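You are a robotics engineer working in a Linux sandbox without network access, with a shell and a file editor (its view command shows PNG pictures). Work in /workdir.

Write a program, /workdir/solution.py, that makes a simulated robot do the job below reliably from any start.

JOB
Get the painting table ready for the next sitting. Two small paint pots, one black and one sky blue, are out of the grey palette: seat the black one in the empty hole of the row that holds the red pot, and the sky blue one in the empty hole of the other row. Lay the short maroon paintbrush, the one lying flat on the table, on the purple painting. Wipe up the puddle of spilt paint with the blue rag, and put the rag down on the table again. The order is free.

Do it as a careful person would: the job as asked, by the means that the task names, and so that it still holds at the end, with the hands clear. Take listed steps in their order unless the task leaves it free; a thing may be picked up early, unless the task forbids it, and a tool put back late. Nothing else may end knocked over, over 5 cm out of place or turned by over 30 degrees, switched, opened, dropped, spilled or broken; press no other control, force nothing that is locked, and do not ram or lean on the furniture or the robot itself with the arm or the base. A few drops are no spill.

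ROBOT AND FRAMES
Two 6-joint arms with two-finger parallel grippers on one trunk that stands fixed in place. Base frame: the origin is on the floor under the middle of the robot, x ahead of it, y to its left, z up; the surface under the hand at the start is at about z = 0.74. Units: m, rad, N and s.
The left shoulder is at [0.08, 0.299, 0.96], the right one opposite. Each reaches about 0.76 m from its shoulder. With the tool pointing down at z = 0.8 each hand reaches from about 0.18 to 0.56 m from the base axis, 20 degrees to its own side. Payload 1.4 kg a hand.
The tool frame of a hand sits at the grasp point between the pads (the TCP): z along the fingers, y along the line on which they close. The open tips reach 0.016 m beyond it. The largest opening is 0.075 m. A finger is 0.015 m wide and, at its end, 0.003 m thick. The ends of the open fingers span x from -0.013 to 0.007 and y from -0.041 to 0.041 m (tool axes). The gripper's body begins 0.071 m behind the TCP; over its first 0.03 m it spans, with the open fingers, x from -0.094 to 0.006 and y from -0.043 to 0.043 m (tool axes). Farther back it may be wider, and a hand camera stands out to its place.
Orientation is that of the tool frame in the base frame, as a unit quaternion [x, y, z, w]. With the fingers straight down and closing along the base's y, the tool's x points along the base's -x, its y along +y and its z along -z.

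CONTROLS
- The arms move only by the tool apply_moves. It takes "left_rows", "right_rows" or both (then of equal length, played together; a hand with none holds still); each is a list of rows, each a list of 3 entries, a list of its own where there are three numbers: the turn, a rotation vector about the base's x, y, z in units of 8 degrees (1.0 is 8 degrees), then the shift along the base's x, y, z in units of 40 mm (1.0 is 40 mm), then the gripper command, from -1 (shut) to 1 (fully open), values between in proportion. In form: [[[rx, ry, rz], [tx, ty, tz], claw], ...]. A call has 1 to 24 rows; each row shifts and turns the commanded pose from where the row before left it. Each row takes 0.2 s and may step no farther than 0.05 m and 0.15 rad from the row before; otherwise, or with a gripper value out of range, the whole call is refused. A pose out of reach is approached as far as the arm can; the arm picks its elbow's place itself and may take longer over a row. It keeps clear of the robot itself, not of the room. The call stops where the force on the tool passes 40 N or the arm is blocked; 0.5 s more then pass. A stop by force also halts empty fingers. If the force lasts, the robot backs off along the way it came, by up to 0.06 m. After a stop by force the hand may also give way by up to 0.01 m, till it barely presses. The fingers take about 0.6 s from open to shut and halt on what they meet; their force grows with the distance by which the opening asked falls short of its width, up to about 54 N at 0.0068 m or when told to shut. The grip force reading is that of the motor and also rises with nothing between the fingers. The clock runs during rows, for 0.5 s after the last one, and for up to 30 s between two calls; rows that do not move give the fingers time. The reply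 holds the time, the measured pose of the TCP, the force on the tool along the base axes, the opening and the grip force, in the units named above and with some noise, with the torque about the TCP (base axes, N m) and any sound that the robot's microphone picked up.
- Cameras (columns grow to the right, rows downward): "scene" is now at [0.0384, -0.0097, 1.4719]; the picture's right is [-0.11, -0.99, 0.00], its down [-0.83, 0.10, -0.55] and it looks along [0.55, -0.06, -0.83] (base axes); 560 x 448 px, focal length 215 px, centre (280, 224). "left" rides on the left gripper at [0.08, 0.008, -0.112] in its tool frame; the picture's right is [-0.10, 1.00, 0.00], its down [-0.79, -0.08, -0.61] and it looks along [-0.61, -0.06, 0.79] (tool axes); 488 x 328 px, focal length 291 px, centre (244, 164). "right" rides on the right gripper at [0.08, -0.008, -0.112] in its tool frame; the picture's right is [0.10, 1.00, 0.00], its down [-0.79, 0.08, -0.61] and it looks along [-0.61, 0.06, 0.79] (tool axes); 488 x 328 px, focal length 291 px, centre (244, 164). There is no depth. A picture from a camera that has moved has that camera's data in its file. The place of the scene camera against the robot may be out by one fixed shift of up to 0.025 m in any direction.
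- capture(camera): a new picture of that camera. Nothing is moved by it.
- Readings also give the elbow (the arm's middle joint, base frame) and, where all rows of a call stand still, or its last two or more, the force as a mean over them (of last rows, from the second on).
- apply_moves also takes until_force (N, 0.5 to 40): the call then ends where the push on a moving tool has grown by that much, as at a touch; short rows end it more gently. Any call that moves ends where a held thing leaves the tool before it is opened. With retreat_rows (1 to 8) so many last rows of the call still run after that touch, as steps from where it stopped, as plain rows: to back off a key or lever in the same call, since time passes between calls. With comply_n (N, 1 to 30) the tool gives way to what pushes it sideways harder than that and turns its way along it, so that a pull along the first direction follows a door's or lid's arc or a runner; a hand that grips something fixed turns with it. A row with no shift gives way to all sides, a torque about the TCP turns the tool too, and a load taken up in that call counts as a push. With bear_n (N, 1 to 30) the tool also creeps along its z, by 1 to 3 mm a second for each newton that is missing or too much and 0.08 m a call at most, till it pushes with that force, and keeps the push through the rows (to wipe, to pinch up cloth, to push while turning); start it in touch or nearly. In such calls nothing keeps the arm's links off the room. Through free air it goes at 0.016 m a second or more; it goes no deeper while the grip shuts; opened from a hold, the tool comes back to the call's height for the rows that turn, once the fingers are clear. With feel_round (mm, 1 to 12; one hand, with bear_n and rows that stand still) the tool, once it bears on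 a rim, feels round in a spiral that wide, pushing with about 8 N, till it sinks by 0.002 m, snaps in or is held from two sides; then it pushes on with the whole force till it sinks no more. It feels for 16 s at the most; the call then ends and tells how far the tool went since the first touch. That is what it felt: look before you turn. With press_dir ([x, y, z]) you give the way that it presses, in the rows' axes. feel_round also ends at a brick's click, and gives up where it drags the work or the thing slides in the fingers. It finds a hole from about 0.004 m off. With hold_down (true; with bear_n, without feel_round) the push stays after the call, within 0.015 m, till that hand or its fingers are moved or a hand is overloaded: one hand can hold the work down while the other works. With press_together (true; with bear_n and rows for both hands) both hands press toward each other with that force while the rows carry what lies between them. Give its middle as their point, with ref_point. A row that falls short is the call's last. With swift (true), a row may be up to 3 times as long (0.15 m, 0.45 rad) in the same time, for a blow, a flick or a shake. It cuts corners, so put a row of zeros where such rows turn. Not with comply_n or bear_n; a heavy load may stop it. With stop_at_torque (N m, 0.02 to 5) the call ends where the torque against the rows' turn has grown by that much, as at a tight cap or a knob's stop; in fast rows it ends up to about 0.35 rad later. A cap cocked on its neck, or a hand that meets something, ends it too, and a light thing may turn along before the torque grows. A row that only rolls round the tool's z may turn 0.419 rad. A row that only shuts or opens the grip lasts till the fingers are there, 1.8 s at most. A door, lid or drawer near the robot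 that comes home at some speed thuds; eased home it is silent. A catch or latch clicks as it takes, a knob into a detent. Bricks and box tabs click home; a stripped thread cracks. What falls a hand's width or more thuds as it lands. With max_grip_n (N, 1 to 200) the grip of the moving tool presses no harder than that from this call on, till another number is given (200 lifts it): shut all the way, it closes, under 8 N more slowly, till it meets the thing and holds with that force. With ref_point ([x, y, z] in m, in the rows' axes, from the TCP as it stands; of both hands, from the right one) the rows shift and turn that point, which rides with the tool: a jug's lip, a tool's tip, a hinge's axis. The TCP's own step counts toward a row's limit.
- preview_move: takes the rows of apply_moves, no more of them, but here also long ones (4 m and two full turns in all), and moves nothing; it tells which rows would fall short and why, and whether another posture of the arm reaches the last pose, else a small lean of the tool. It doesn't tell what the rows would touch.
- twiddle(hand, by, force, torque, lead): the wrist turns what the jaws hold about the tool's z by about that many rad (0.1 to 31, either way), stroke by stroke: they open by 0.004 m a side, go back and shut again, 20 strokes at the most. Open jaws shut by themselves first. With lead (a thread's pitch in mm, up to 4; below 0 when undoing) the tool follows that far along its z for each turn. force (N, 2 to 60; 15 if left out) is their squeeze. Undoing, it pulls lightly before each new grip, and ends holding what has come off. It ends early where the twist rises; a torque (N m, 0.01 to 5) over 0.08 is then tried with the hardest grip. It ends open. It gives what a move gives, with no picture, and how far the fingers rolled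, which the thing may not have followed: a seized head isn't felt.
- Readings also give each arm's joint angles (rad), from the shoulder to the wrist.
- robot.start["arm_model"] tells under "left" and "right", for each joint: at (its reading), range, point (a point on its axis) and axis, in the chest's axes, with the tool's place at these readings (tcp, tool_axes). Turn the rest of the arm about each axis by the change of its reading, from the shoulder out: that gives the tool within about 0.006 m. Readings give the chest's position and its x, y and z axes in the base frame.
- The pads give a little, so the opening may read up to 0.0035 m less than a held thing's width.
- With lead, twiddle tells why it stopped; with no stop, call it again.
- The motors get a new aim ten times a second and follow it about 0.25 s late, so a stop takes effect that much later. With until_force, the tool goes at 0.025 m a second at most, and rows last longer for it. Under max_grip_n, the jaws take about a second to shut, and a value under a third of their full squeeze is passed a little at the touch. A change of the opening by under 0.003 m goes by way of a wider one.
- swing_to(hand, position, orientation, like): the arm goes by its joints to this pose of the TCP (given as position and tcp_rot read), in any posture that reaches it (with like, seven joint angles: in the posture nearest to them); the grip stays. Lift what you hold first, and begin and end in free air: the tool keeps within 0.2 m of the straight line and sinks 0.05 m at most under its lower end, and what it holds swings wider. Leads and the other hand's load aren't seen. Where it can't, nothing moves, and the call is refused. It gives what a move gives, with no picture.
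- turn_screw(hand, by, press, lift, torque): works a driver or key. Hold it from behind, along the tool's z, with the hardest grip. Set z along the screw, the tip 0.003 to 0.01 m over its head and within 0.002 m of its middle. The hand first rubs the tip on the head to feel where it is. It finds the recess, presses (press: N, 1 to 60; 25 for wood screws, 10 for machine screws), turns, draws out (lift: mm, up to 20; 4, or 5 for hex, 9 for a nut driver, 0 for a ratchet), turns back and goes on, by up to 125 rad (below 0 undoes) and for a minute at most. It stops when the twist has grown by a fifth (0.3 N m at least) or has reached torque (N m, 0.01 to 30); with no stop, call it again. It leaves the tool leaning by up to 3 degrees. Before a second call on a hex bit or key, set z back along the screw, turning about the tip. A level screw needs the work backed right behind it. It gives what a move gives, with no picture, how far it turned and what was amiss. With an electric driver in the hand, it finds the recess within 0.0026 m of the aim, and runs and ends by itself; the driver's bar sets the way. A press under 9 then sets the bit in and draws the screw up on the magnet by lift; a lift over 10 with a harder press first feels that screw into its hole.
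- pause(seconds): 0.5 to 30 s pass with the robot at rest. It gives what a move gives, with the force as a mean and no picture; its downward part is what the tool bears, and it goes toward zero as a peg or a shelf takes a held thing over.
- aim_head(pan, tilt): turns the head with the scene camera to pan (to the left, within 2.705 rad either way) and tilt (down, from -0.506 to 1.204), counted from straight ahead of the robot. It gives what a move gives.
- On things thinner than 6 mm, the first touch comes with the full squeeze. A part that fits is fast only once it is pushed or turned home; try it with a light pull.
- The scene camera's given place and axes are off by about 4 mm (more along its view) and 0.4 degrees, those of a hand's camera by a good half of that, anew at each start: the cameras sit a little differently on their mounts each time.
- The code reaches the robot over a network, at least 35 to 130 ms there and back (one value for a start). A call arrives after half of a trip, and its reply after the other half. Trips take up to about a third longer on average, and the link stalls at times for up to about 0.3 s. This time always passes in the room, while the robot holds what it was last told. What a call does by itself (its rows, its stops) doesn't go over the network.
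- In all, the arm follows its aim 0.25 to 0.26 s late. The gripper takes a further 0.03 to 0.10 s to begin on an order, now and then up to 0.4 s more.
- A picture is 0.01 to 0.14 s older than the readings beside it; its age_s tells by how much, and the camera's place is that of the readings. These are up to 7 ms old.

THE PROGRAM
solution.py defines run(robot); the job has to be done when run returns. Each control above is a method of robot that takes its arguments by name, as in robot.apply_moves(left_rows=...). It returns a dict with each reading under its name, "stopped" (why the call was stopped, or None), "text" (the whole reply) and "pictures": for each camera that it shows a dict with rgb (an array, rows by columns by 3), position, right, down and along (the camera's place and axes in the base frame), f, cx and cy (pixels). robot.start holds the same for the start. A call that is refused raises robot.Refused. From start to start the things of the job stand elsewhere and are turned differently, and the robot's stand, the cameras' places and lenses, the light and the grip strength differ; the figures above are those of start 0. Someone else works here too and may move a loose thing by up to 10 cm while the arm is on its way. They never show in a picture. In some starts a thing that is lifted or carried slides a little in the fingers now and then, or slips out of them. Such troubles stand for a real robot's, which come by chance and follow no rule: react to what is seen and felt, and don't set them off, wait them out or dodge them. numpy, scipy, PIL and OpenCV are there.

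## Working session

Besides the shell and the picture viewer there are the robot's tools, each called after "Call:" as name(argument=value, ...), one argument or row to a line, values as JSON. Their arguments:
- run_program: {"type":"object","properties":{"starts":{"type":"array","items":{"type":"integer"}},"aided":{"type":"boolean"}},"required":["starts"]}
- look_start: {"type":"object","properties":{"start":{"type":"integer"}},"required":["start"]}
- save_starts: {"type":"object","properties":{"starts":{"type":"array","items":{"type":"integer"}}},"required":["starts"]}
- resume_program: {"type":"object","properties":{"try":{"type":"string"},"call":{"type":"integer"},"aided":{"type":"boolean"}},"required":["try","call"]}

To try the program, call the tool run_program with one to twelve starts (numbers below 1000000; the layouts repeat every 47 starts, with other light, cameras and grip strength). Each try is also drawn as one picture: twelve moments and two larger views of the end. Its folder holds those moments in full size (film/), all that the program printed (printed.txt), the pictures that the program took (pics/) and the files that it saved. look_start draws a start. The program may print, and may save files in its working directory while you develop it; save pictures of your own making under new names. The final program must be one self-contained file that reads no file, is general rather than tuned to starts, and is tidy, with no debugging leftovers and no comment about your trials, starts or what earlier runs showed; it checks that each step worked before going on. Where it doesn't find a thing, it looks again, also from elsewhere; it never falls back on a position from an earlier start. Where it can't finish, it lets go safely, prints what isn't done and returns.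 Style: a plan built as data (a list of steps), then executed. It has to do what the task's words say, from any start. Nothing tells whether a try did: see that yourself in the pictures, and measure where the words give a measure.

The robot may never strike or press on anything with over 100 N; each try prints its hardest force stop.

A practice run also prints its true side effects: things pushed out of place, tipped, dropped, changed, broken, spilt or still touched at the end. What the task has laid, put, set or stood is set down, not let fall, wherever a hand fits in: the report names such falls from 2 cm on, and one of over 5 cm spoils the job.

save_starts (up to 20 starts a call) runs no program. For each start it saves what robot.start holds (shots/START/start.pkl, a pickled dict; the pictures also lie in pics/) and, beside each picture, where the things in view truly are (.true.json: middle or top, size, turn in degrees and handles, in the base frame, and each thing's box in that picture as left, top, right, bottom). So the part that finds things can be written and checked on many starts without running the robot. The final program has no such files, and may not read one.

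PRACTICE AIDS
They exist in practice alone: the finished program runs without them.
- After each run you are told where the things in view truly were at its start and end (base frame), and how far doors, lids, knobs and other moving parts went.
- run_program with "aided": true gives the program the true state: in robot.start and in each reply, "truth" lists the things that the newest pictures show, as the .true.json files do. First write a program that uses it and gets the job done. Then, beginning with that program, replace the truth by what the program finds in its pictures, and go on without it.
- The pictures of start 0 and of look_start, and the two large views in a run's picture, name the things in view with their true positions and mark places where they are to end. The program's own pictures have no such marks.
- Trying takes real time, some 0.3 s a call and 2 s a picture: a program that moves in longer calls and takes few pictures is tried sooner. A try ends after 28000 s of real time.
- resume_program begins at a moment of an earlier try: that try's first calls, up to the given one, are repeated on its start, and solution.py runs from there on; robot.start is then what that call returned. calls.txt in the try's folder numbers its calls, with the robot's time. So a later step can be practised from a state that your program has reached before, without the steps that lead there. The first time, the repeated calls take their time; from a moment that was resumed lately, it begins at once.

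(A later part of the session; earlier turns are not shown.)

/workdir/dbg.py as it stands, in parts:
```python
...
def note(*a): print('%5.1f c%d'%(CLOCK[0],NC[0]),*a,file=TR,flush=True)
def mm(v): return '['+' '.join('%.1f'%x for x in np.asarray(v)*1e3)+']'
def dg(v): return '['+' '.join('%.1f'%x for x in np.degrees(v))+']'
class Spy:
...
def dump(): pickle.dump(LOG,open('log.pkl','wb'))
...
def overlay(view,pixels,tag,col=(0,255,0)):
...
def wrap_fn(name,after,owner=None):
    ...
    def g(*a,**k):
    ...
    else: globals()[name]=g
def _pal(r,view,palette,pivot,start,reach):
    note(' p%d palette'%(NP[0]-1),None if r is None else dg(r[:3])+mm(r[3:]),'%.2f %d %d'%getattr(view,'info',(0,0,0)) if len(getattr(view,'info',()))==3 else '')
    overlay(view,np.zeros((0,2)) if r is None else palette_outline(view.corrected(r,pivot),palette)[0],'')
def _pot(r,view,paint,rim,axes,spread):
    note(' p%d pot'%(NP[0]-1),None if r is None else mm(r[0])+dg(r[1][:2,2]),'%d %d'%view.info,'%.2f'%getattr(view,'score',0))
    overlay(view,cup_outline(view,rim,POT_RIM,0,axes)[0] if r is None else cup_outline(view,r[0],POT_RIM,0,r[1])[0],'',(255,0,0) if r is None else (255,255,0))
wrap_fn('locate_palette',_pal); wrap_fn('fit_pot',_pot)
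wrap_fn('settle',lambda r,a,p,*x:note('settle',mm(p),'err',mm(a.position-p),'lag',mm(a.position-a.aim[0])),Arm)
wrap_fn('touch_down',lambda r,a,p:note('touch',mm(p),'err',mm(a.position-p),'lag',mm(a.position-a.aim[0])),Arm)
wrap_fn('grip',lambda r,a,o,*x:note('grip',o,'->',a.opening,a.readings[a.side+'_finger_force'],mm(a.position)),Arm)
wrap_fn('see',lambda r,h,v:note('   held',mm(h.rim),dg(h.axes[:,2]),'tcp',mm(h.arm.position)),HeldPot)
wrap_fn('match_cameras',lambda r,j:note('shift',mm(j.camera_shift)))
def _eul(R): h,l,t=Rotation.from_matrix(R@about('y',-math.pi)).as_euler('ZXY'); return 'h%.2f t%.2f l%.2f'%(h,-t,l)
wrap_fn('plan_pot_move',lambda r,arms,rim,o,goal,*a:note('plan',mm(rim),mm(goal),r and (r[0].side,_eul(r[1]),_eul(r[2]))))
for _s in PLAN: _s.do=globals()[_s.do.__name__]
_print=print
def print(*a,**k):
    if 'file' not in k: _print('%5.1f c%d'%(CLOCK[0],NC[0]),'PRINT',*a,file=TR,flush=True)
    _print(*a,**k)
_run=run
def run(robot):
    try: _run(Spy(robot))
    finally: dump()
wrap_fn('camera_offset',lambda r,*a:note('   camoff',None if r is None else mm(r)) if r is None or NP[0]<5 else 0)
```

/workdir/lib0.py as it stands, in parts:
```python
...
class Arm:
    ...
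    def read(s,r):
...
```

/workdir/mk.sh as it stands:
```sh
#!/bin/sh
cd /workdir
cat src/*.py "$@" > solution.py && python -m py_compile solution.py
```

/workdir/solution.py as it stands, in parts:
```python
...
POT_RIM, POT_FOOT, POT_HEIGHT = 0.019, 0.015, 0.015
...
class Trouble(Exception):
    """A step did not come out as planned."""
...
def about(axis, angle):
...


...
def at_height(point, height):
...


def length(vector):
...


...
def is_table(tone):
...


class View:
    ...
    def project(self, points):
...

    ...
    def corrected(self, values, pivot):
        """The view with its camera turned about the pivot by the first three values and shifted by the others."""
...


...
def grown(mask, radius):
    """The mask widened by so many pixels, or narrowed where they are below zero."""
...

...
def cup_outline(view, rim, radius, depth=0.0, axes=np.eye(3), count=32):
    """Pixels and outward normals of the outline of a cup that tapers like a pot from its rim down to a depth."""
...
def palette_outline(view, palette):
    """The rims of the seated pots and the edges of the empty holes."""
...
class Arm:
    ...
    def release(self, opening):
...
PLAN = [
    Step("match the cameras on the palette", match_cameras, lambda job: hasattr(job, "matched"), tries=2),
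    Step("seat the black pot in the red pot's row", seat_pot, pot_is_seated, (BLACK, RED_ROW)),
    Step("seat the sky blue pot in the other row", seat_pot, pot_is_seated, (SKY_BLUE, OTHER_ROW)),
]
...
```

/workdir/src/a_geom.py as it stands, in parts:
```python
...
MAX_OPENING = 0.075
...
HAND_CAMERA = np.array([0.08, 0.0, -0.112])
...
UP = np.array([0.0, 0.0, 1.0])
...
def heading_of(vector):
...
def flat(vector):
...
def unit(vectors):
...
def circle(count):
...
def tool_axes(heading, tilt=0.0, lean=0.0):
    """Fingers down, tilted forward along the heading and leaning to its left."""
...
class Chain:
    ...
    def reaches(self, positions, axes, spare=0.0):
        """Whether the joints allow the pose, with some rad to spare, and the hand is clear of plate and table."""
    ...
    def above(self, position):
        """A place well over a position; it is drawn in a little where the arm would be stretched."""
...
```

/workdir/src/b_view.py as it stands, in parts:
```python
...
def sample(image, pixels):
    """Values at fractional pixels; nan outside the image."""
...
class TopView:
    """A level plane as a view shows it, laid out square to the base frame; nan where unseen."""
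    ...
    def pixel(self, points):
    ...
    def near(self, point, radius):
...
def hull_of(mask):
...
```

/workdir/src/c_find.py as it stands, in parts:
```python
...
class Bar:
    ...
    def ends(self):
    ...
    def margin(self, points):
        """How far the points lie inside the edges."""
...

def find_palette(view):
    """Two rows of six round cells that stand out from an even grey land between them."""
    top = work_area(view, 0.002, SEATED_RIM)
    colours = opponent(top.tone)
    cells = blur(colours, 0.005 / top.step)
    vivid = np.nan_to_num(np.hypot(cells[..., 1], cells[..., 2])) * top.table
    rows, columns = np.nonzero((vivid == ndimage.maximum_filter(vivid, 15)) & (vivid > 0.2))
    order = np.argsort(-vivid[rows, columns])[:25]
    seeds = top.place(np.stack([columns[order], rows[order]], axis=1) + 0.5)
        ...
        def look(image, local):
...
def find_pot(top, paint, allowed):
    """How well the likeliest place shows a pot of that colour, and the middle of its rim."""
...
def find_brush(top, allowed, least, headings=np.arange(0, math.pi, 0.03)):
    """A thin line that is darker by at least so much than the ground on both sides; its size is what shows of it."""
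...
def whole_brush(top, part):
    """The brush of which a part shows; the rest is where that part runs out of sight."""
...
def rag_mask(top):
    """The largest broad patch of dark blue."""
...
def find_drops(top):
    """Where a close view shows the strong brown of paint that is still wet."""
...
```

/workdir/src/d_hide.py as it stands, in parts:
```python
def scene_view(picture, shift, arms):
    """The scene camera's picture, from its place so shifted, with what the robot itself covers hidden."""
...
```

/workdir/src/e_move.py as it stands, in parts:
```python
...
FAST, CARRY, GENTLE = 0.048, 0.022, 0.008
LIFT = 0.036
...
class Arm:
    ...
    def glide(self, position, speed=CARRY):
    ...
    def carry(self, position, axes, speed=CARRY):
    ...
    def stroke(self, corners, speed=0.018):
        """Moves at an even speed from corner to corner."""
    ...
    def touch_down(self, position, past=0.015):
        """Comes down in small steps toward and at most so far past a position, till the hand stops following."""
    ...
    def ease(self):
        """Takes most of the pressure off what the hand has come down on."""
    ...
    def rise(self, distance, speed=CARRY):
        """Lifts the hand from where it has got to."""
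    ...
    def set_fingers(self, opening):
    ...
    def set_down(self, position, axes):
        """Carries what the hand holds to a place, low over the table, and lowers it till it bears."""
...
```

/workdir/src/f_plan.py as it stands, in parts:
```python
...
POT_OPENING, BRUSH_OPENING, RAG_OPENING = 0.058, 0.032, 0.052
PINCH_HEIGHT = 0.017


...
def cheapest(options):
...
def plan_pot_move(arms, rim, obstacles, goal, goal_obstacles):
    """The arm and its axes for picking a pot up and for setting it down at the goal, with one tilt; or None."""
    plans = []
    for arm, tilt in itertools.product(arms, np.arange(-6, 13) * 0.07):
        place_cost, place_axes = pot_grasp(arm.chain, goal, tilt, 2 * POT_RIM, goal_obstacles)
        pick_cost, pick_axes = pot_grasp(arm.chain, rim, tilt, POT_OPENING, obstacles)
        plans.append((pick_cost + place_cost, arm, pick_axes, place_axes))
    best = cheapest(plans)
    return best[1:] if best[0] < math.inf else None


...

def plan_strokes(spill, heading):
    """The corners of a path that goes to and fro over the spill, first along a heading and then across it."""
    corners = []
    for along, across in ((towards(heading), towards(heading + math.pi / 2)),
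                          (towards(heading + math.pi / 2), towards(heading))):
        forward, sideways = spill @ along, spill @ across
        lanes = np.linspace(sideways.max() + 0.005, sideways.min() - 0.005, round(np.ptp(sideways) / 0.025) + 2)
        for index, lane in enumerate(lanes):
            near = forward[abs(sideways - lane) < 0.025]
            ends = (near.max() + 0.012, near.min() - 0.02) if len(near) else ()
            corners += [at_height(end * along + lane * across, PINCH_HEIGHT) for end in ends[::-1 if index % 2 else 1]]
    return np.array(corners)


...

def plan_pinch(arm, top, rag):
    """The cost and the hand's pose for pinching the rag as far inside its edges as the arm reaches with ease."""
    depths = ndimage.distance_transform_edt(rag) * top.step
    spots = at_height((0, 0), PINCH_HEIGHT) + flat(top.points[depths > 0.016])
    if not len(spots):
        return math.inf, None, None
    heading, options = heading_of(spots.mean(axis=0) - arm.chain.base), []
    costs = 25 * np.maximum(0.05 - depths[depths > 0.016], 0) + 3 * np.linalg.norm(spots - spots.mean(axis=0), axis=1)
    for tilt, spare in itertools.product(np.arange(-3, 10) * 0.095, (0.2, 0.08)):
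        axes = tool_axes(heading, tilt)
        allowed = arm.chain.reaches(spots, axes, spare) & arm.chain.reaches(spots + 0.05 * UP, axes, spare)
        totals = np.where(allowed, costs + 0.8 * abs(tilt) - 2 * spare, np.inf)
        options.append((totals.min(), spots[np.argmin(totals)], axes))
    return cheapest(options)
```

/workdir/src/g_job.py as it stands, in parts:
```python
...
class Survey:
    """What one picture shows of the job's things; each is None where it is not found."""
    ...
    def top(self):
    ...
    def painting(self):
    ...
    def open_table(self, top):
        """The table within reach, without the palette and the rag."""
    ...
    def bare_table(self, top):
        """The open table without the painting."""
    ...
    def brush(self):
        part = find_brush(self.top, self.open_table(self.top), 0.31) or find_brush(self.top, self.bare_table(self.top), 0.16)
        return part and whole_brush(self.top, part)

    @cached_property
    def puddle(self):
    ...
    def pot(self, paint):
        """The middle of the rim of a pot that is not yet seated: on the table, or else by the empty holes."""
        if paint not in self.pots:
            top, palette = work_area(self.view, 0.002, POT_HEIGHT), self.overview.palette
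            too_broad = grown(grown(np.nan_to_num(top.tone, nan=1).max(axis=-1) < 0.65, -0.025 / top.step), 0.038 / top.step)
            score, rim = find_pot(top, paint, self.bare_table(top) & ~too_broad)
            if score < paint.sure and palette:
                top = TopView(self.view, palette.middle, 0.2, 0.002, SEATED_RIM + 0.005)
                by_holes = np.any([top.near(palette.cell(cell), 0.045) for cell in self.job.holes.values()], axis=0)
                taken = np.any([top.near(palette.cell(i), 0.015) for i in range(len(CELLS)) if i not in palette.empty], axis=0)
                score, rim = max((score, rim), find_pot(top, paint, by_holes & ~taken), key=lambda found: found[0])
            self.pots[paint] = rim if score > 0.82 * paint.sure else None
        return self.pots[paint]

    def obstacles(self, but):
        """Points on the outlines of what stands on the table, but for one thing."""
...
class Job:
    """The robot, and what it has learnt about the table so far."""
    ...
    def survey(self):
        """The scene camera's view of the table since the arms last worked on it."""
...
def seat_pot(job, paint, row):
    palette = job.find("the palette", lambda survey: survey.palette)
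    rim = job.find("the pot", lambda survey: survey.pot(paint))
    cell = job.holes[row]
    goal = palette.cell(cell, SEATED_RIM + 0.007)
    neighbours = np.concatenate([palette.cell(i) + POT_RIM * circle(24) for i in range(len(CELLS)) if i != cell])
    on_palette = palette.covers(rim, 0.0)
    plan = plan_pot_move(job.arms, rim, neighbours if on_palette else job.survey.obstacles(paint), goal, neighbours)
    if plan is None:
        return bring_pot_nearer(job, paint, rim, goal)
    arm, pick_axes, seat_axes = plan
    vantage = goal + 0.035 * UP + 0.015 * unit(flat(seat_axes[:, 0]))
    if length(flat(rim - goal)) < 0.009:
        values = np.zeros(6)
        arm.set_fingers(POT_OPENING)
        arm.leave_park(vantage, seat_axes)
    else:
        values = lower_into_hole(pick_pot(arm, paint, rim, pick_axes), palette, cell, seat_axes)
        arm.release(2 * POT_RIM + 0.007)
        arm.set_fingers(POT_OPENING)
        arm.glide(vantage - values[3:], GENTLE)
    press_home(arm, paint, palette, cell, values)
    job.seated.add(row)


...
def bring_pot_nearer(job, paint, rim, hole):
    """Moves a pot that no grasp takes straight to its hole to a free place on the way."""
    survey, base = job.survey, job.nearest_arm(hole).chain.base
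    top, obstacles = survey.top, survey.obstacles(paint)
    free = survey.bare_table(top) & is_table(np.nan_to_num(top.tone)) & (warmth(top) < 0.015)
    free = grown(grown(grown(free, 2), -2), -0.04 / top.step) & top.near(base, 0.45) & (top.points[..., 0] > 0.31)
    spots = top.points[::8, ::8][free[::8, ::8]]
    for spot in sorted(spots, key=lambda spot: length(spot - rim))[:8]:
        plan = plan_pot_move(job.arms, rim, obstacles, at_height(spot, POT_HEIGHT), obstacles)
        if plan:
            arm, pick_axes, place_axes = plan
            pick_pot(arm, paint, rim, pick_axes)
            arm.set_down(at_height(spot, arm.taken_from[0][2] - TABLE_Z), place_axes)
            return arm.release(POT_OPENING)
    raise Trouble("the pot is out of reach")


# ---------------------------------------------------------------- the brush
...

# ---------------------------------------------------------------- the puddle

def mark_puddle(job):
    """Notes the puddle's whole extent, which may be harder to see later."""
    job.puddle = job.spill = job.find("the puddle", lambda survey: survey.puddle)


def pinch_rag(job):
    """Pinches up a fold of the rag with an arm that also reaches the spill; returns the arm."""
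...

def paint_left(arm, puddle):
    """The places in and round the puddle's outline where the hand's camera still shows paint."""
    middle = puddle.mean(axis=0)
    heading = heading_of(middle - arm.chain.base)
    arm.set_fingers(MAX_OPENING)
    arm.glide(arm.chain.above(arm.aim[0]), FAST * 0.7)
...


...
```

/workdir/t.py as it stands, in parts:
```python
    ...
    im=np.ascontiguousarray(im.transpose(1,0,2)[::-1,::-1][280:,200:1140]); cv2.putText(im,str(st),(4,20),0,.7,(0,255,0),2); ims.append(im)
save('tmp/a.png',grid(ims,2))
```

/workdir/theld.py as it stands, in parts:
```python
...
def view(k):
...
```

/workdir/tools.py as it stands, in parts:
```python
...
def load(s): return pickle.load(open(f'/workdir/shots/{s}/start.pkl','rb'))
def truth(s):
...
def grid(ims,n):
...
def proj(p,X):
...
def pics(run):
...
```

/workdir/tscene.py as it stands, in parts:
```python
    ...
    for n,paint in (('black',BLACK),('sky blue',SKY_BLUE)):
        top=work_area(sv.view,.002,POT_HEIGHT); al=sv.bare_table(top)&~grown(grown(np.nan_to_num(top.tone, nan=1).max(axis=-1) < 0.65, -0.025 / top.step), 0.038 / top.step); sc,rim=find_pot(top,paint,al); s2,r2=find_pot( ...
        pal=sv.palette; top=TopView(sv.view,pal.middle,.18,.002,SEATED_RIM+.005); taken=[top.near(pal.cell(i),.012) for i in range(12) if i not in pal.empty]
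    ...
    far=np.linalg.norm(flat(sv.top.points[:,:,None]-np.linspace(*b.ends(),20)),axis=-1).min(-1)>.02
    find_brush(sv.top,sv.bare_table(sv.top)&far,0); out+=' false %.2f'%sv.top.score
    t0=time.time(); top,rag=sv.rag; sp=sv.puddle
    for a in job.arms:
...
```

```bash
cd /workdir && python - <<'E'
def sub(f,a,b):
    s=open(f).read(); assert s.count(a)==1,(f,a); open(f,'w').write(s.replace(a,b))
c='src/c_find.py'; g='src/g_job.py'; p='src/f_plan.py'
sub(c,"def find_palette(view):",'''def broad_things(top, margin):
    """Where something clearly broader than a pot covers the table, with a margin round it."""
    covered = ndimage.binary_fill_holes(~is_table(np.nan_to_num(top.tone)) & top.seen & grown(top.table, -0.01 / top.step))
    return grown(grown(covered | (top.seen & ~top.table), -0.028 / top.step), (0.028 + margin) / top.step)


def find_palette(view):''')
sub(g,"""            too_broad = grown(grown(np.nan_to_num(top.tone, nan=1).max(axis=-1) < 0.65, -0.025 / top.step), 0.038 / top.step)
            score, rim = find_pot(top, paint, self.bare_table(top) & ~too_broad)
""","""            score, rim = find_pot(top, paint, self.bare_table(top) & ~broad_things(top, 0.012))
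""")
sub(g,"""        part = find_brush(self.top, self.open_table(self.top), 0.31) or find_brush(self.top, self.bare_table(self.top), 0.16)
        return part and whole_brush(self.top, part)
""","""        top = self.top
        part = (find_brush(top, self.open_table(top), 0.31)
                or find_brush(top, self.bare_table(top) & ~broad_things(top, 0.005), 0.17))
        return part and whole_brush(top, part)
""")
sub(p,'''    """The arm and its axes for picking a pot up and for setting it down at the goal, with one tilt; or None."""''','''    """The cost, the arm, and its axes for picking a pot up and for setting it down at the goal, with one tilt."""''')
sub(p,'''    best = cheapest(plans)
    return best[1:] if best[0] < math.inf else None
''','''    return cheapest(plans)
''')
sub(p,"PINCH_HEIGHT = 0.017","PINCH_HEIGHT = 0.017\nAWKWARD = 2.4")
sub(g,'''    plan = plan_pot_move(job.arms, rim, neighbours if on_palette else job.survey.obstacles(paint), goal, neighbours)
    if plan is None:
        return bring_pot_nearer(job, paint, rim, goal)
    arm, pick_axes, seat_axes = plan
''','''    obstacles = neighbours if on_palette else job.survey.obstacles(paint)
    cost, arm, pick_axes, seat_axes = plan_pot_move(job.arms, rim, obstacles, goal, neighbours)
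    if cost > AWKWARD and not on_palette and bring_pot_nearer(job, paint, rim, goal):
        return
    if cost == math.inf:
        raise Trouble("the pot or its hole is out of reach")
''')
sub(g,'''    """Moves a pot that no grasp takes straight to its hole to a free place on the way."""''','''    """Moves a pot that no good grasp takes straight to its hole to a free place; tells whether there was one."""''')
sub(g,'''        plan = plan_pot_move(job.arms, rim, obstacles, at_height(spot, POT_HEIGHT), obstacles)
        if plan:
            arm, pick_axes, place_axes = plan
''','''        cost, arm, pick_axes, place_axes = plan_pot_move(job.arms, rim, obstacles, at_height(spot, POT_HEIGHT), obstacles)
        if cost < math.inf and length(spot - rim) > 0.03:
''')
sub(g,'''            return arm.release(POT_OPENING)
    raise Trouble("the pot is out of reach")
''','''            arm.release(POT_OPENING)
            return True
    return False
''')
t='tscene.py'
sub(t,"~grown(grown(np.nan_to_num(top.tone, nan=1).max(axis=-1) < 0.65, -0.025 / top.step), 0.038 / top.step)","~broad_things(top,.012)")
sub(t,"sv.bare_table(sv.top)&far,0)","sv.bare_table(sv.top)&far&~broad_things(sv.top,.005),0)")
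sub(t,"    t0=time.time(); top,rag","    print(out); continue\n    t0=time.time(); top,rag")
d='dbg.py'
s=open(d).read(); a=s.index('def _pal(')
s=s[:a]+'''def _pal(r,view,palette,pivot,start,reach):
    note(' p%d palette'%(NP[0]-1),None if r is None else dg(r[:3])+mm(r[3:]),'%d %d %d'%view.info)
    overlay(view,np.zeros((0,2)) if r is None else palette_outline(view.corrected(r,pivot),palette)[0],'')
def _pot(r,view,paint,near,*a):
    note(' p%d pot'%(NP[0]-1),None if r is None else mm(r[0])+dg(r[1][:2,2]),'%.2f %d %d'%view.info)
    overlay(view,cup_outline(view,near,POT_RIM)[0] if r is None else cup_outline(view,r[0],POT_RIM,0,r[1])[0],'',(255,0,0) if r is None else (255,255,0))
def _held(r,h,v):
    note('   held',mm(h.rim),dg(h.axes[:,2]),'%d %d'%v.info,'tcp',mm(h.arm.position)); p,R=h.arm.pose
    overlay(v,cup_outline(v,p+R@h.rim,POT_RIM,POT_HEIGHT,R@h.axes)[0],'',(255,255,0))
def _bar(b): return None if b is None else '%s h%.2f L%.0f'%(mm(b.middle),b.heading,b.size[0]*1e3)
def _brush(r,v,b,grip):
    note(' p%d brush'%(NP[0]-1),_bar(r),'%.2f'%v.info[0],_bar(v.info[1]))
    overlay(v,v.project(np.linspace(*(r or b).ends(),20)),'',(255,255,0) if r else (255,0,0))
def _top(top,masks,name):
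    im=np.ascontiguousarray((np.nan_to_num(top.tone)*200).clip(0,255).astype(np.uint8)); k=max(1,480//len(im)); im=cv2.resize(im,None,fx=k,fy=k,interpolation=cv2.INTER_CUBIC)
    for m,c in zip(masks,((0,255,0),(255,255,0))): cv2.drawContours(im,cv2.findContours(cv2.resize(m.astype(np.uint8),None,fx=k,fy=k,interpolation=0),cv2.RETR_LIST,1)[0],-1,c,1)
    cv2.imwrite('%s_%03d.png'%(name,NP[0]-1),im.transpose(1,0,2)[::-1,::-1,::-1])
def _left(r,arm,puddle): note(' p%d paint left'%(NP[0]-1),len(r)); _top(arm.info[0],arm.info[1:],'left')
wrap_fn('locate_palette',_pal); wrap_fn('locate_pot',_pot); wrap_fn('locate_brush',_brush); wrap_fn('paint_left',_left)
wrap_fn('pinch_rag',lambda arm,job:_top(arm.info[0],arm.info[1:],'rag'))
wrap_fn('settle',lambda r,a,p,*x:note('settle',mm(p),'err',mm(a.position-p),'lag',mm(a.position-a.aim[0])),Arm)
wrap_fn('touch_down',lambda r,a,p,**k:note('touch',mm(p),'err',mm(a.position-p),'lag',mm(a.position-a.aim[0]),'f',a.support),Arm)
wrap_fn('stroke',lambda r,a,c:note('stroke',len(c),mm(c[-1]),'err',mm(a.position-c[-1]),'w',a.opening,'f',a.support),Arm)
wrap_fn('grip',lambda r,a,o,*x:note('grip',a.side,'%.3f'%o,'->',a.opening,a.readings[a.side+'_finger_force'],mm(a.position)),Arm)
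wrap_fn('see',_held,HeldPot)
wrap_fn('match_cameras',lambda r,j:note('shift',mm(j.camera_shift)))
def _eul(R): h,l,t=Rotation.from_matrix(R@about('y',-math.pi)).as_euler('ZXY'); return 'h%.2f t%.2f l%.2f'%(h,-t,l)
wrap_fn('plan_pot_move',lambda r,arms,rim,o,goal,*a:note('PLAN pot',mm(rim),mm(goal),'%.2f'%r[0],r[1].side,_eul(r[2]),_eul(r[3])))
wrap_fn('plan_brush_move',lambda g,arms,b,o,pa:note('PLAN brush',_bar(b),'on',_bar(pa),g and (g.arm.side,round(g.heading,2),g.tilt,g.lean,g.ahead)))
wrap_fn('plan_pinch',lambda r,arm,*a:r[0]<9 and note('PLAN pinch',arm.side,'%.2f'%r[0],mm(r[1]),_eul(r[2])))
wrap_fn('plan_wiping',lambda r,c,sp:r[0]<9 and note('PLAN wipe %.2f'%r[0],_eul(r[1]),len(sp),mm(sp.mean(0))))
def _laid(r,j): s=j.survey; note('laid?',r,_bar(s.brush),'%.2f'%s.top.score,s.brush and s.painting and mm(s.painting.margin(s.brush.ends())))
wrap_fn('brush_is_laid',_laid)
for _s in PLAN:
    _s.do=globals()[_s.do.__name__]; _s.is_done=globals().get(_s.is_done.__name__,_s.is_done)
_print=print
def print(*a,**k):
    if 'file' not in k: _print('%5.1f c%d'%(CLOCK[0],NC[0]),'PRINT',*a,file=TR,flush=True)
    _print(*a,**k)
_run=run
def run(robot):
    try: _run(Spy(robot))
    finally: dump()
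wrap_fn('camera_offset',lambda r,*a:note('   camoff',None if r is None else mm(r)) if NP[0]<3 else 0)
'''
open(d,'w').write(s)
E
python tscene.py; cat > only.py <<'E'
for _s in PLAN: _s.tries=min(_s.tries,2)
E
./mk.sh dbg.py only.py; python -m pyflakes solution.py 2>/dev/null | head
```

```text
 1 | 1.02 e14 false 0.38  pal 0.62 | 0.74 e14 false 0.21  pal 0.22 | brush 0.45 along  -1 across  14 false 0.20
10 | 1.23 e13 false 0.50  pal 0.69 | 0.94 e12 false 0.20  pal 0.24 | brush 0.45 along  -9 across   6 false 0.25
11 | 1.03 e 9 false 0.56 [ 0.695 -0.207] pal 0.63 | 1.28 e10 false 0.34  pal 0.16 | brush 0.45 along  -2 across   8 false 0.18
12 | 1.09 e16 false 0.44  pal 0.51 | 0.92 e15 false 0.31  pal 0.14 | brush 0.45 along -35 across   8 false 0.15
18 | 1.10 e13 false 0.54  pal 0.55 | 1.27 e16 false 0.31  pal 0.15 | brush 0.26 along  13 across   9 false 0.15
19 | 1.06 e16 false 0.50  pal 0.67 | 0.80 e13 false 0.39  pal 0.23 | brush 0.45 along  -6 across -14 false 0.24
 3 | 1.05 e18 false 0.62 [ 0.787 -0.169] pal 0.47 | 1.25 e11 false 0.39  pal 0.15 | brush 0.45 along   9 across   8 false 0.22
32 | 0.93 e13 false 0.63 [ 0.781 -0.173] pal 0.52 | 1.00 e14 false 0.41  pal 0.17 | brush 0.45 along  11 across   2 false 0.25
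44 | 1.14 e15 false 0.73 [0.201 0.009] pal 0.61 | 1.10 e14 false 0.21  pal 0.21 | brush 0.45 along   5 across -11 false 0.20
45 | 1.21 e13 false 0.62 [ 0.201 -0.241] pal 0.67 | 1.28 e17 false 0.38  pal 0.15 | brush 0.39 along   4 across -12 false 0.15
54 | 1.02 e18 false 0.65 [0.653 0.451] pal 0.51 | 1.07 e22 false 0.47  pal 0.22 | brush 0.41 along -17 across  11 false 0.21
 9 | 1.11 e14 false 0.41  pal 0.49 | 1.29 e10 false 0.16  pal 0.17 | brush 0.45 along  -1 across  -7 false 0.11
```

Call:
run_program(
  starts=[2],
  aided=true,
)

```text
start 2: the program ran to its end; ended at 264 s after 163 calls; force stops 0; side effects: none; picture: runs/012_start2/film.png
truly, at the start (base frame, m): black paint pot middle [0.25, 0.329, 0.748], turned -107.0 degrees; near right palette socket top [0.541, 0.311, 0.743], turned 180.0 degrees; sky blue paint pot middle [0.339, 0.095, 0.748], turned -106.0 degrees; far right palette socket top [0.54, 0.269, 0.743], turned 180.0 degrees; short maroon paintbrush middle [0.293, -0.056, 0.744], turned -165.0 degrees; painted canvas panel middle [0.682, -0.104, 0.742], turned 9.0 degrees; paint rag middle [0.517, 0.479, 0.749]; painting table top [0.569, 0.265, 0.74], turned 180.0 degrees; grey paint pot middle [0.583, 0.31, 0.751], turned -32.0 degrees; mauve paint pot middle [0.582, 0.268, 0.751], turned 5.0 degrees; red paint pot middle [0.625, 0.309, 0.751], turned -69.0 degrees; pink paint pot middle [0.624, 0.267, 0.751], turned -32.0 degrees; paint palette middle [0.646, 0.288, 0.748], turned 179.0 degrees; rinse bowl middle [0.641, 0.413, 0.766], turned -145.0 degrees; coral paint pot middle [0.667, 0.308, 0.751], turned 5.0 degrees; ice blue paint pot middle [0.666, 0.266, 0.751], turned 116.0 degrees
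truly, at the end (base frame, m): black paint pot middle [0.541, 0.311, 0.751], turned -135.0 degrees; near right palette socket top [0.541, 0.311, 0.743], turned 180.0 degrees; sky blue paint pot middle [0.54, 0.269, 0.751], turned -113.0 degrees; far right palette socket top [0.54, 0.269, 0.743], turned 180.0 degrees; short maroon paintbrush middle [0.625, -0.132, 0.748], turned -82.0 degrees; painted canvas panel middle [0.681, -0.104, 0.742], turned 9.0 degrees; paint rag middle [0.521, 0.478, 0.749]; painting table top [0.569, 0.265, 0.74], turned 180.0 degrees
The painting table is ready.
```

```bash
cd /workdir; cat $(ls -d runs/* | tail -1)/trace.txt | cut -c1-150
```

```text
 20.5 c10    camoff [-0.5 1.5 1.1]
 20.5 c10  p1 palette [0.5 1.6 0.2][-22.3 -2.4 -2.0] 3 368 323
 20.5 c10 shift [11.8 -2.7 8.8]
 29.4 c15 PLAN pot [253.0 325.0 755.0] [544.0 311.5 765.5] 1.09 left h1.23 t0.14 l0.00 h0.72 t0.14 l0.00
 45.6 c19  p3 pot [252.2 329.5 755.9][-1.1 0.6] 1.11 96 94
 48.6 c22 settle [251.6 328.2 781.9] err [0.4 1.4 -0.4] lag [1.6 0.8 1.5]
 48.6 c23  p4 pot [251.1 330.6 755.4][-1.2 0.3] 1.12 96 91
 49.8 c24 settle [251.0 330.5 763.5] err [0.9 0.2 0.4] lag [2.5 1.0 1.9]
 49.8 c25  p5 pot [250.4 330.9 755.1][-1.1 0.4] 1.11 96 90
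 52.1 c26 grip left 0.000 -> 0.0371 20.9 [251.0 330.2 762.8]
 53.0 c28    held [-1.3 0.0 9.0] [-11.8 0.9 -56.1] 63 62 tcp [247.3 328.9 797.2]
 57.3 c30    held [-0.5 0.0 8.4] [-12.7 0.9 -55.9] 62 59 tcp [543.8 313.2 804.2]
 57.3 c30  p7 palette [0.4 1.4 -0.5][2.9 1.3 -0.6] 3 262 243
 61.9 c32 settle [541.1 309.7 787.8] err [-0.6 -0.8 -0.9] lag [1.7 1.5 5.7]
 61.9 c33    held [-1.1 0.0 8.9] [-12.2 0.9 -56.0] 63 58 tcp [540.5 308.9 786.9]
 61.9 c33  p8 palette [0.4 1.5 -0.6][2.2 1.5 -0.5] 2 198 168
 66.2 c37 touch [541.3 309.1 776.6] err [0.3 -0.2 -0.9] lag [2.9 1.2 6.5] f 0.7
 66.2 c38    held [-0.6 0.0 8.6] [-12.4 0.9 -55.9] 62 60 tcp [541.6 308.9 775.7]
 66.2 c38  p9 palette [0.4 1.5 -0.6][2.2 1.6 -0.6] 1 144 130
 68.8 c39 grip left 0.045 -> 0.0453 0.1 [540.6 308.9 773.3]
 70.7 c42  p10 palette [1.1 1.3 -0.8][2.0 1.7 -1.6] 1 149 139
 70.7 c42  p10 pot [543.9 311.5 758.1][-0.3 -0.1] 1.20 96 94
 79.7 c47 PLAN pot [341.0 89.0 755.0] [542.4 264.6 765.5] 0.76 left h-0.64 t0.14 l0.00 h-0.77 t0.14 l0.00
 96.0 c51  p12 pot [338.1 85.7 756.4][-0.5 2.3] 1.27 96 93
 99.0 c54 settle [337.0 86.6 782.5] err [1.1 -1.3 2.1] lag [2.9 -1.2 4.9]
 99.0 c55  p13 pot [336.6 85.3 756.4][-0.4 1.0] 1.27 96 89
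100.2 c56 settle [336.5 85.4 764.4] err [-0.2 0.7 -0.6] lag [2.7 -0.6 4.2]
100.2 c57  p14 pot [336.2 85.9 755.7][0.2 2.8] 1.20 96 90
102.7 c58 grip left 0.000 -> 0.0349 18.7 [335.6 86.3 762.0]
103.6 c60    held [-2.6 0.0 7.7] [-8.5 2.2 -56.6] 60 60 tcp [332.0 88.6 792.2]
107.7 c62    held [-2.3 0.0 7.1] [-10.0 2.2 -56.4] 59 59 tcp [541.0 266.6 802.9]
107.7 c62  p16 palette [1.3 1.8 0.6][2.5 -4.9 -0.4] 0 254 235
112.1 c64 settle [538.8 271.2 786.2] err [-1.6 -0.3 -3.0] lag [1.2 -1.5 3.2]
112.1 c65    held [-2.0 0.0 6.3] [-10.7 2.2 -56.2] 59 57 tcp [537.2 270.9 783.2]
112.1 c65  p17 palette [1.4 1.9 0.6][2.4 -5.0 -0.5] 3 184 166
114.2 c66 settle [539.5 270.8 781.5] err [-1.1 0.2 0.4] lag [0.1 -1.3 3.6]
114.2 c67    held [-1.8 0.0 5.8] [-11.8 2.2 -56.0] 59 59 tcp [538.4 271.0 781.9]
114.2 c67  p18 palette [1.4 2.0 0.6][2.6 -5.0 -0.2] 0 182 165
118.5 c71 touch [539.7 270.4 773.1] err [0.9 0.2 -1.0] lag [1.2 -0.4 5.8] f 0.6
118.5 c72    held [-2.0 0.0 6.3] [-10.9 2.2 -56.2] 60 60 tcp [540.6 270.6 772.1]
118.5 c72  p19 palette [1.6 2.2 0.7][1.8 -4.7 0.9] 1 131 120
121.0 c73 grip left 0.045 -> 0.0448 0.0 [541.8 269.8 771.8]
122.9 c76  p20 palette [1.0 2.1 0.7][2.2 -5.1 -0.4] 4 136 119
122.9 c76  p20 pot [542.6 264.3 758.0][0.7 0.9] 1.28 96 96
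132.2 c81 laid? False [297.4 -61.7 744.5] h0.27 L200 0.45 [-324.0 -124.8]
132.2 c81 PLAN brush [297.4 -61.7 744.5] h0.27 L200 on [678.1 -109.9 744.0] h1.75 L349 ('right', np.float64(0.27), 0.0, 0.0, 0.0)
147.0 c85  p22 brush [296.4 -58.0 744.5] h0.27 L200 0.41 [320.6 -51.4 744.5] h0.27 L132
148.5 c87  p23 brush [296.4 -57.8 744.5] h0.27 L200 0.42 [317.5 -51.9 744.5] h0.27 L141
152.4 c92 touch [297.3 -57.5 755.5] err [0.9 0.1 1.7] lag [2.0 2.9 9.4] f 4.7
155.7 c94 grip right 0.000 -> 0.0069 35.5 [297.6 -57.2 757.3]
163.5 c98 settle [617.4 -130.1 767.0] err [1.3 1.0 2.5] lag [-2.2 2.7 6.9]
168.8 c105 touch [617.4 -130.1 759.0] err [4.9 0.4 -1.5] lag [7.4 3.9 15.9] f 3.0
170.9 c107 grip right 0.022 -> 0.0219 0.1 [625.7 -128.8 760.5]
180.9 c113 laid? True [634.1 -135.9 744.5] h1.73 L200 0.44 [56.8 92.2]
180.9 c113 PLAN pinch left -0.31 [496.2 458.8 757.0] h0.37 t-0.00 l0.00
180.9 c113 PLAN wipe 0.08 h0.28 t-0.10 l0.00 1600 [349.2 384.1 744.5]
194.2 c118 settle [496.2 458.8 769.0] err [-0.3 0.1 -1.9] lag [2.8 0.3 5.6]
198.0 c123 touch [496.2 458.8 757.0] err [-0.6 0.0 2.1] lag [1.0 0.3 12.6] f 3.3
200.5 c124 grip left 0.000 -> 0.0048 51.9 [497.5 459.7 759.1]
200.5 c124 PLAN wipe 0.08 h0.28 t-0.10 l0.00 1600 [349.2 384.1 744.5]
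210.9 c136 touch [390.9 455.5 757.0] err [1.3 1.0 1.5] lag [6.5 1.2 11.5] f 5.0
241.1 c143 stroke 26 [294.8 310.6 754.2] err [-3.8 4.6 4.4] w 0.004 f 3.4
246.6 c146 settle [495.7 458.8 767.1] err [3.1 0.5 3.7] lag [3.3 -0.4 7.5]
251.8 c153 touch [495.7 458.8 759.1] err [0.5 0.4 -0.4] lag [2.9 0.6 16.4] f 4.8
253.9 c155 grip left 0.052 -> 0.0521 0.1 [494.3 459.7 759.1]
258.1 c159  p26 paint left 0
263.9 c163 laid? True [634.1 -135.9 744.5] h1.73 L200 0.44 [56.8 92.2]
263.9 c163 laid? True [634.1 -135.9 744.5] h1.73 L200 0.44 [56.8 92.2]
263.9 c163 PRINT The painting table is ready.
```

View /workdir/runs/012_start2/film.png

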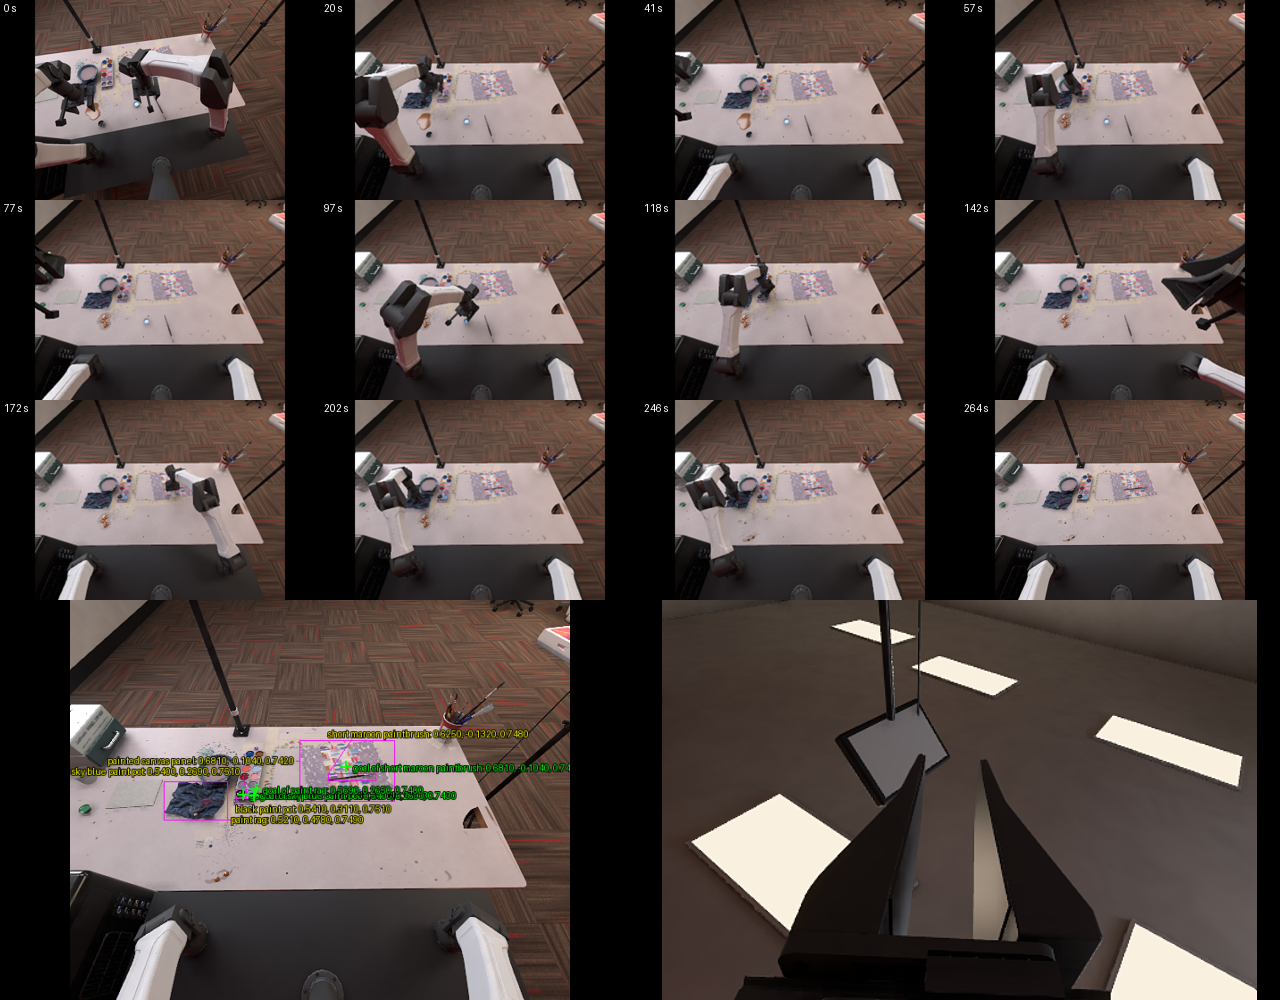

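```bash
cd /workdir && cat > endv.py <<'E'
# sheet: first and last scene top views, and the close looks at the wiped place, for the given runs
from tools import *
import sys
ims=[]
for pat in sys.argv[1:]:
  for run in sorted(glob.glob(f'/workdir/runs/{pat}')):
    P=[x for x in pics(run) if x[1]=='scene']; T=truth(int(run.split('start')[1].split('_')[0])%47)['painting table']; a=np.radians(T['yaw']-180)
    c=np.array(T['top'][:2])+np.array([[np.cos(a),-np.sin(a)],[np.sin(a),np.cos(a)]])@[-.04,-.1]
    for x in (P[0],P[-1]):
        g=(np.arange(520)-260)*.0017; u,v=np.meshgrid(-g,-g[60:-60]); X=np.stack([c[0]+np.cos(a)*v-np.sin(a)*u,c[1]+np.sin(a)*v+np.cos(a)*u,.745+0*u],-1)
        uv=proj(x[2],X).astype(np.float32)-.5; im=np.ascontiguousarray(cv2.remap(x[2]['rgb'],uv[...,0],uv[...,1],cv2.INTER_CUBIC)[...,::-1]); cv2.putText(im,run.split('/')[-1],(4,20),0,.6,(0,255,0),2); ims.append(im)
    f=sorted(glob.glob(run+'/left_*.png')); ims.append(cv2.resize(cv2.imread(f[-1]),(400,400)) if f else ims[-1]*0)
w=[np.concatenate(ims[i:i+3],1)[:,:1440] for i in range(0,len(ims),3)]
cv2.imwrite('tmp/a.png',grid(w,1))
E
python endv.py '012*'
```

```text
(no output)
```

View /workdir/tmp/a.png

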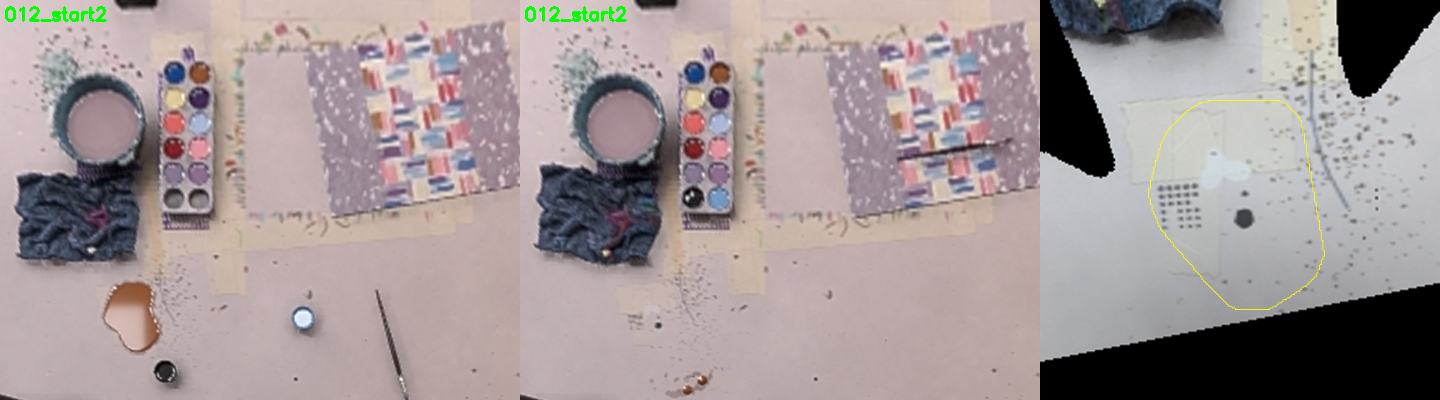

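```bash
cd /workdir && python - <<'E'
def sub(f,a,b):
    s=open(f).read(); assert s.count(a)==1,(f,a); open(f,'w').write(s.replace(a,b))
g='src/g_job.py'; p='src/f_plan.py'
s=open(p).read(); a=s.index('def plan_strokes'); b=s.index('def plan_pinch')
s=s[:a]+'''def spiral_over(spill):
    """A path that widens from the middle of the spill's main part; each turn meets what the one before pushed out."""
    some = spill[::len(spill) // 200 + 1]
    close = np.linalg.norm(some[:, None] - some, axis=-1) < 0.08
    part = some[close[np.argmax(close.sum(axis=1))]]
    radius = np.clip(0.85 * np.linalg.norm(part - part.mean(axis=0), axis=1).max(), 0.03, 0.06)
    radii = np.minimum(np.arange(0, radius + 0.011, 0.01 / 16), radius)
    return at_height(part.mean(axis=0), PINCH_HEIGHT) + radii[:, None] * np.resize(circle(16), (len(radii), 3))


def plan_wiping(chain, spill):
    """The cost, the hand's axes and its path, which is drawn in toward its middle where the arm falls short."""
    path = spiral_over(spill)
    outward = unit(flat(path[0] - chain.base))
    options = [(math.inf, None, None)]
    for tilt, shift in itertools.product(np.arange(-4, 9) * 0.1, (0.0, 0.025, -0.025, 0.05, -0.05)):
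        axes = tool_axes(heading_of(outward), tilt)
        choices = np.linspace(path, np.broadcast_to(path[0] + shift * outward, path.shape), 12)
        allowed = chain.reaches(choices, axes, 0.08) & chain.reaches(choices + LIFT * UP, axes, 0.08)
        if allowed[-1].all():
            reached = choices[allowed.argmax(axis=0), np.arange(len(path))]
            options.append((0.8 * abs(tilt) + 12 * np.linalg.norm(reached - path, axis=1).max(), axes, reached))
    return cheapest(options)


def plan_look(chain, point):
    """The hand's pose from which its camera sees a wide piece of the table round a point, most nearly from above."""
    for tilt in np.arange(-4, 7) * 0.1:
        axes = tool_axes(heading_of(point - chain.base), tilt)
        position = point - axes @ (HAND_CAMERA + 0.36 * np.array([-0.5, 0, 0.87]))
        if chain.reaches(position, axes, 0.1):
            return position, axes
    raise Trouble("the hand finds no place to look from")


'''+s[b:]
open(p,'w').write(s)
s=open(g).read(); a=s.index('def paint_left')
s=s[:a]+'''def paint_left(job, arm):
    """The places round where the puddle lay at which the hand's camera still shows paint, one to a square millimetre."""
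    middle, overview = at_height(job.puddle.mean(axis=0), 0), job.survey
    arm.set_fingers(MAX_OPENING)
    arm.glide(arm.chain.above(arm.aim[0]), FAST * 0.7)
    arm.carry(*plan_look(arm.chain, middle), FAST * 0.7)
    top = TopView(arm.look(), middle, 0.19, 0.001)
    table = grown(overview.bare_table(overview.top) | overview.top.near(middle, 0.07), -0.008 / overview.top.step)
    zone = (sample(table.astype(np.float32), overview.top.pixel(top.points)) > 0.5) & top.near(middle, 0.19)
    drops = find_drops(top) & zone & ~grown(hull_of(rag_mask(top)), 3)
    arm.info = (top, drops, zone)
    return top.points[drops]


def wipe_puddle(job):
    if job.puddle is None:
        mark_puddle(job)
    arm = pinch_rag(job)
    place, (_, axes, path) = arm.taken_from, plan_wiping(arm.chain, job.spill)
    arm.rise(LIFT)
    arm.carry(path[0] + LIFT * UP, axes, GENTLE)
    arm.glide(path[0] + 0.006 * UP, GENTLE)
    arm.touch_down(path[0])
    arm.ease()
    arm.stroke(flat(path) + arm.aim[0][2] * UP)
    arm.set_down(*place)
    arm.release(RAG_OPENING)
    job.spill = paint_left(job, arm)


def puddle_is_gone(job):
    return job.spill is not None and len(job.spill) < FEW_DROPS
'''
s=s.replace('''# ---------------------------------------------------------------- the puddle

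''','''# ---------------------------------------------------------------- the puddle

FEW_DROPS = 60  # square millimetres


''')
open(g,'w').write(s)
sub('dbg.py','def _left(r,arm,puddle)','def _left(r,job,arm)')
E
cat > resume.py <<'E'
# resume support: state from an earlier run's log
import sys; sys.path.insert(0,'/workdir'); import tools
_init=Job.__init__
def _job(self,robot):
    st=tools.load(int(RUN.split('start')[1].split('_')[0])%47); s0=dict(robot.start); robot.start={**st,**s0}
    _init(self,robot); self.camera_shift=np.array(SHIFT)/1e3; self.cameras_matched=True
    P=[x for x in tools.pics('/workdir/runs/'+RUN) if x[1]=='scene']; keep=dict(self.readings); self.readings.update(P[1][3])
    sv=Survey(self,scene_view(P[1][2],self.camera_shift,self.arms)); sv.palette; self.puddle=self.spill=sv.puddle; self.seated=set(SEATED); self.readings.update(keep)
    for a in self.arms: a.parked=True
Job.__init__=_job
E
cat > only.py <<'E'
RUN,SHIFT,SEATED='012_start2',[11.8,-2.7,8.8],(0,1)
PLAN[:]=PLAN[5:]; PLAN[0].tries=2
E
./mk.sh dbg.py only.py resume.py; sed -n 108,116p runs/012_start2/calls.txt | cut -c1-100
```

```text
108 171.8 s apply_moves
109 173.4 s apply_moves
110 177.5 s apply_moves
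111 179.8 s apply_moves
112 180.9 s aim_head
113 180.9 s capture
114 187.7 s apply_moves
115 191.2 s apply_moves
116 192.8 s apply_moves
```

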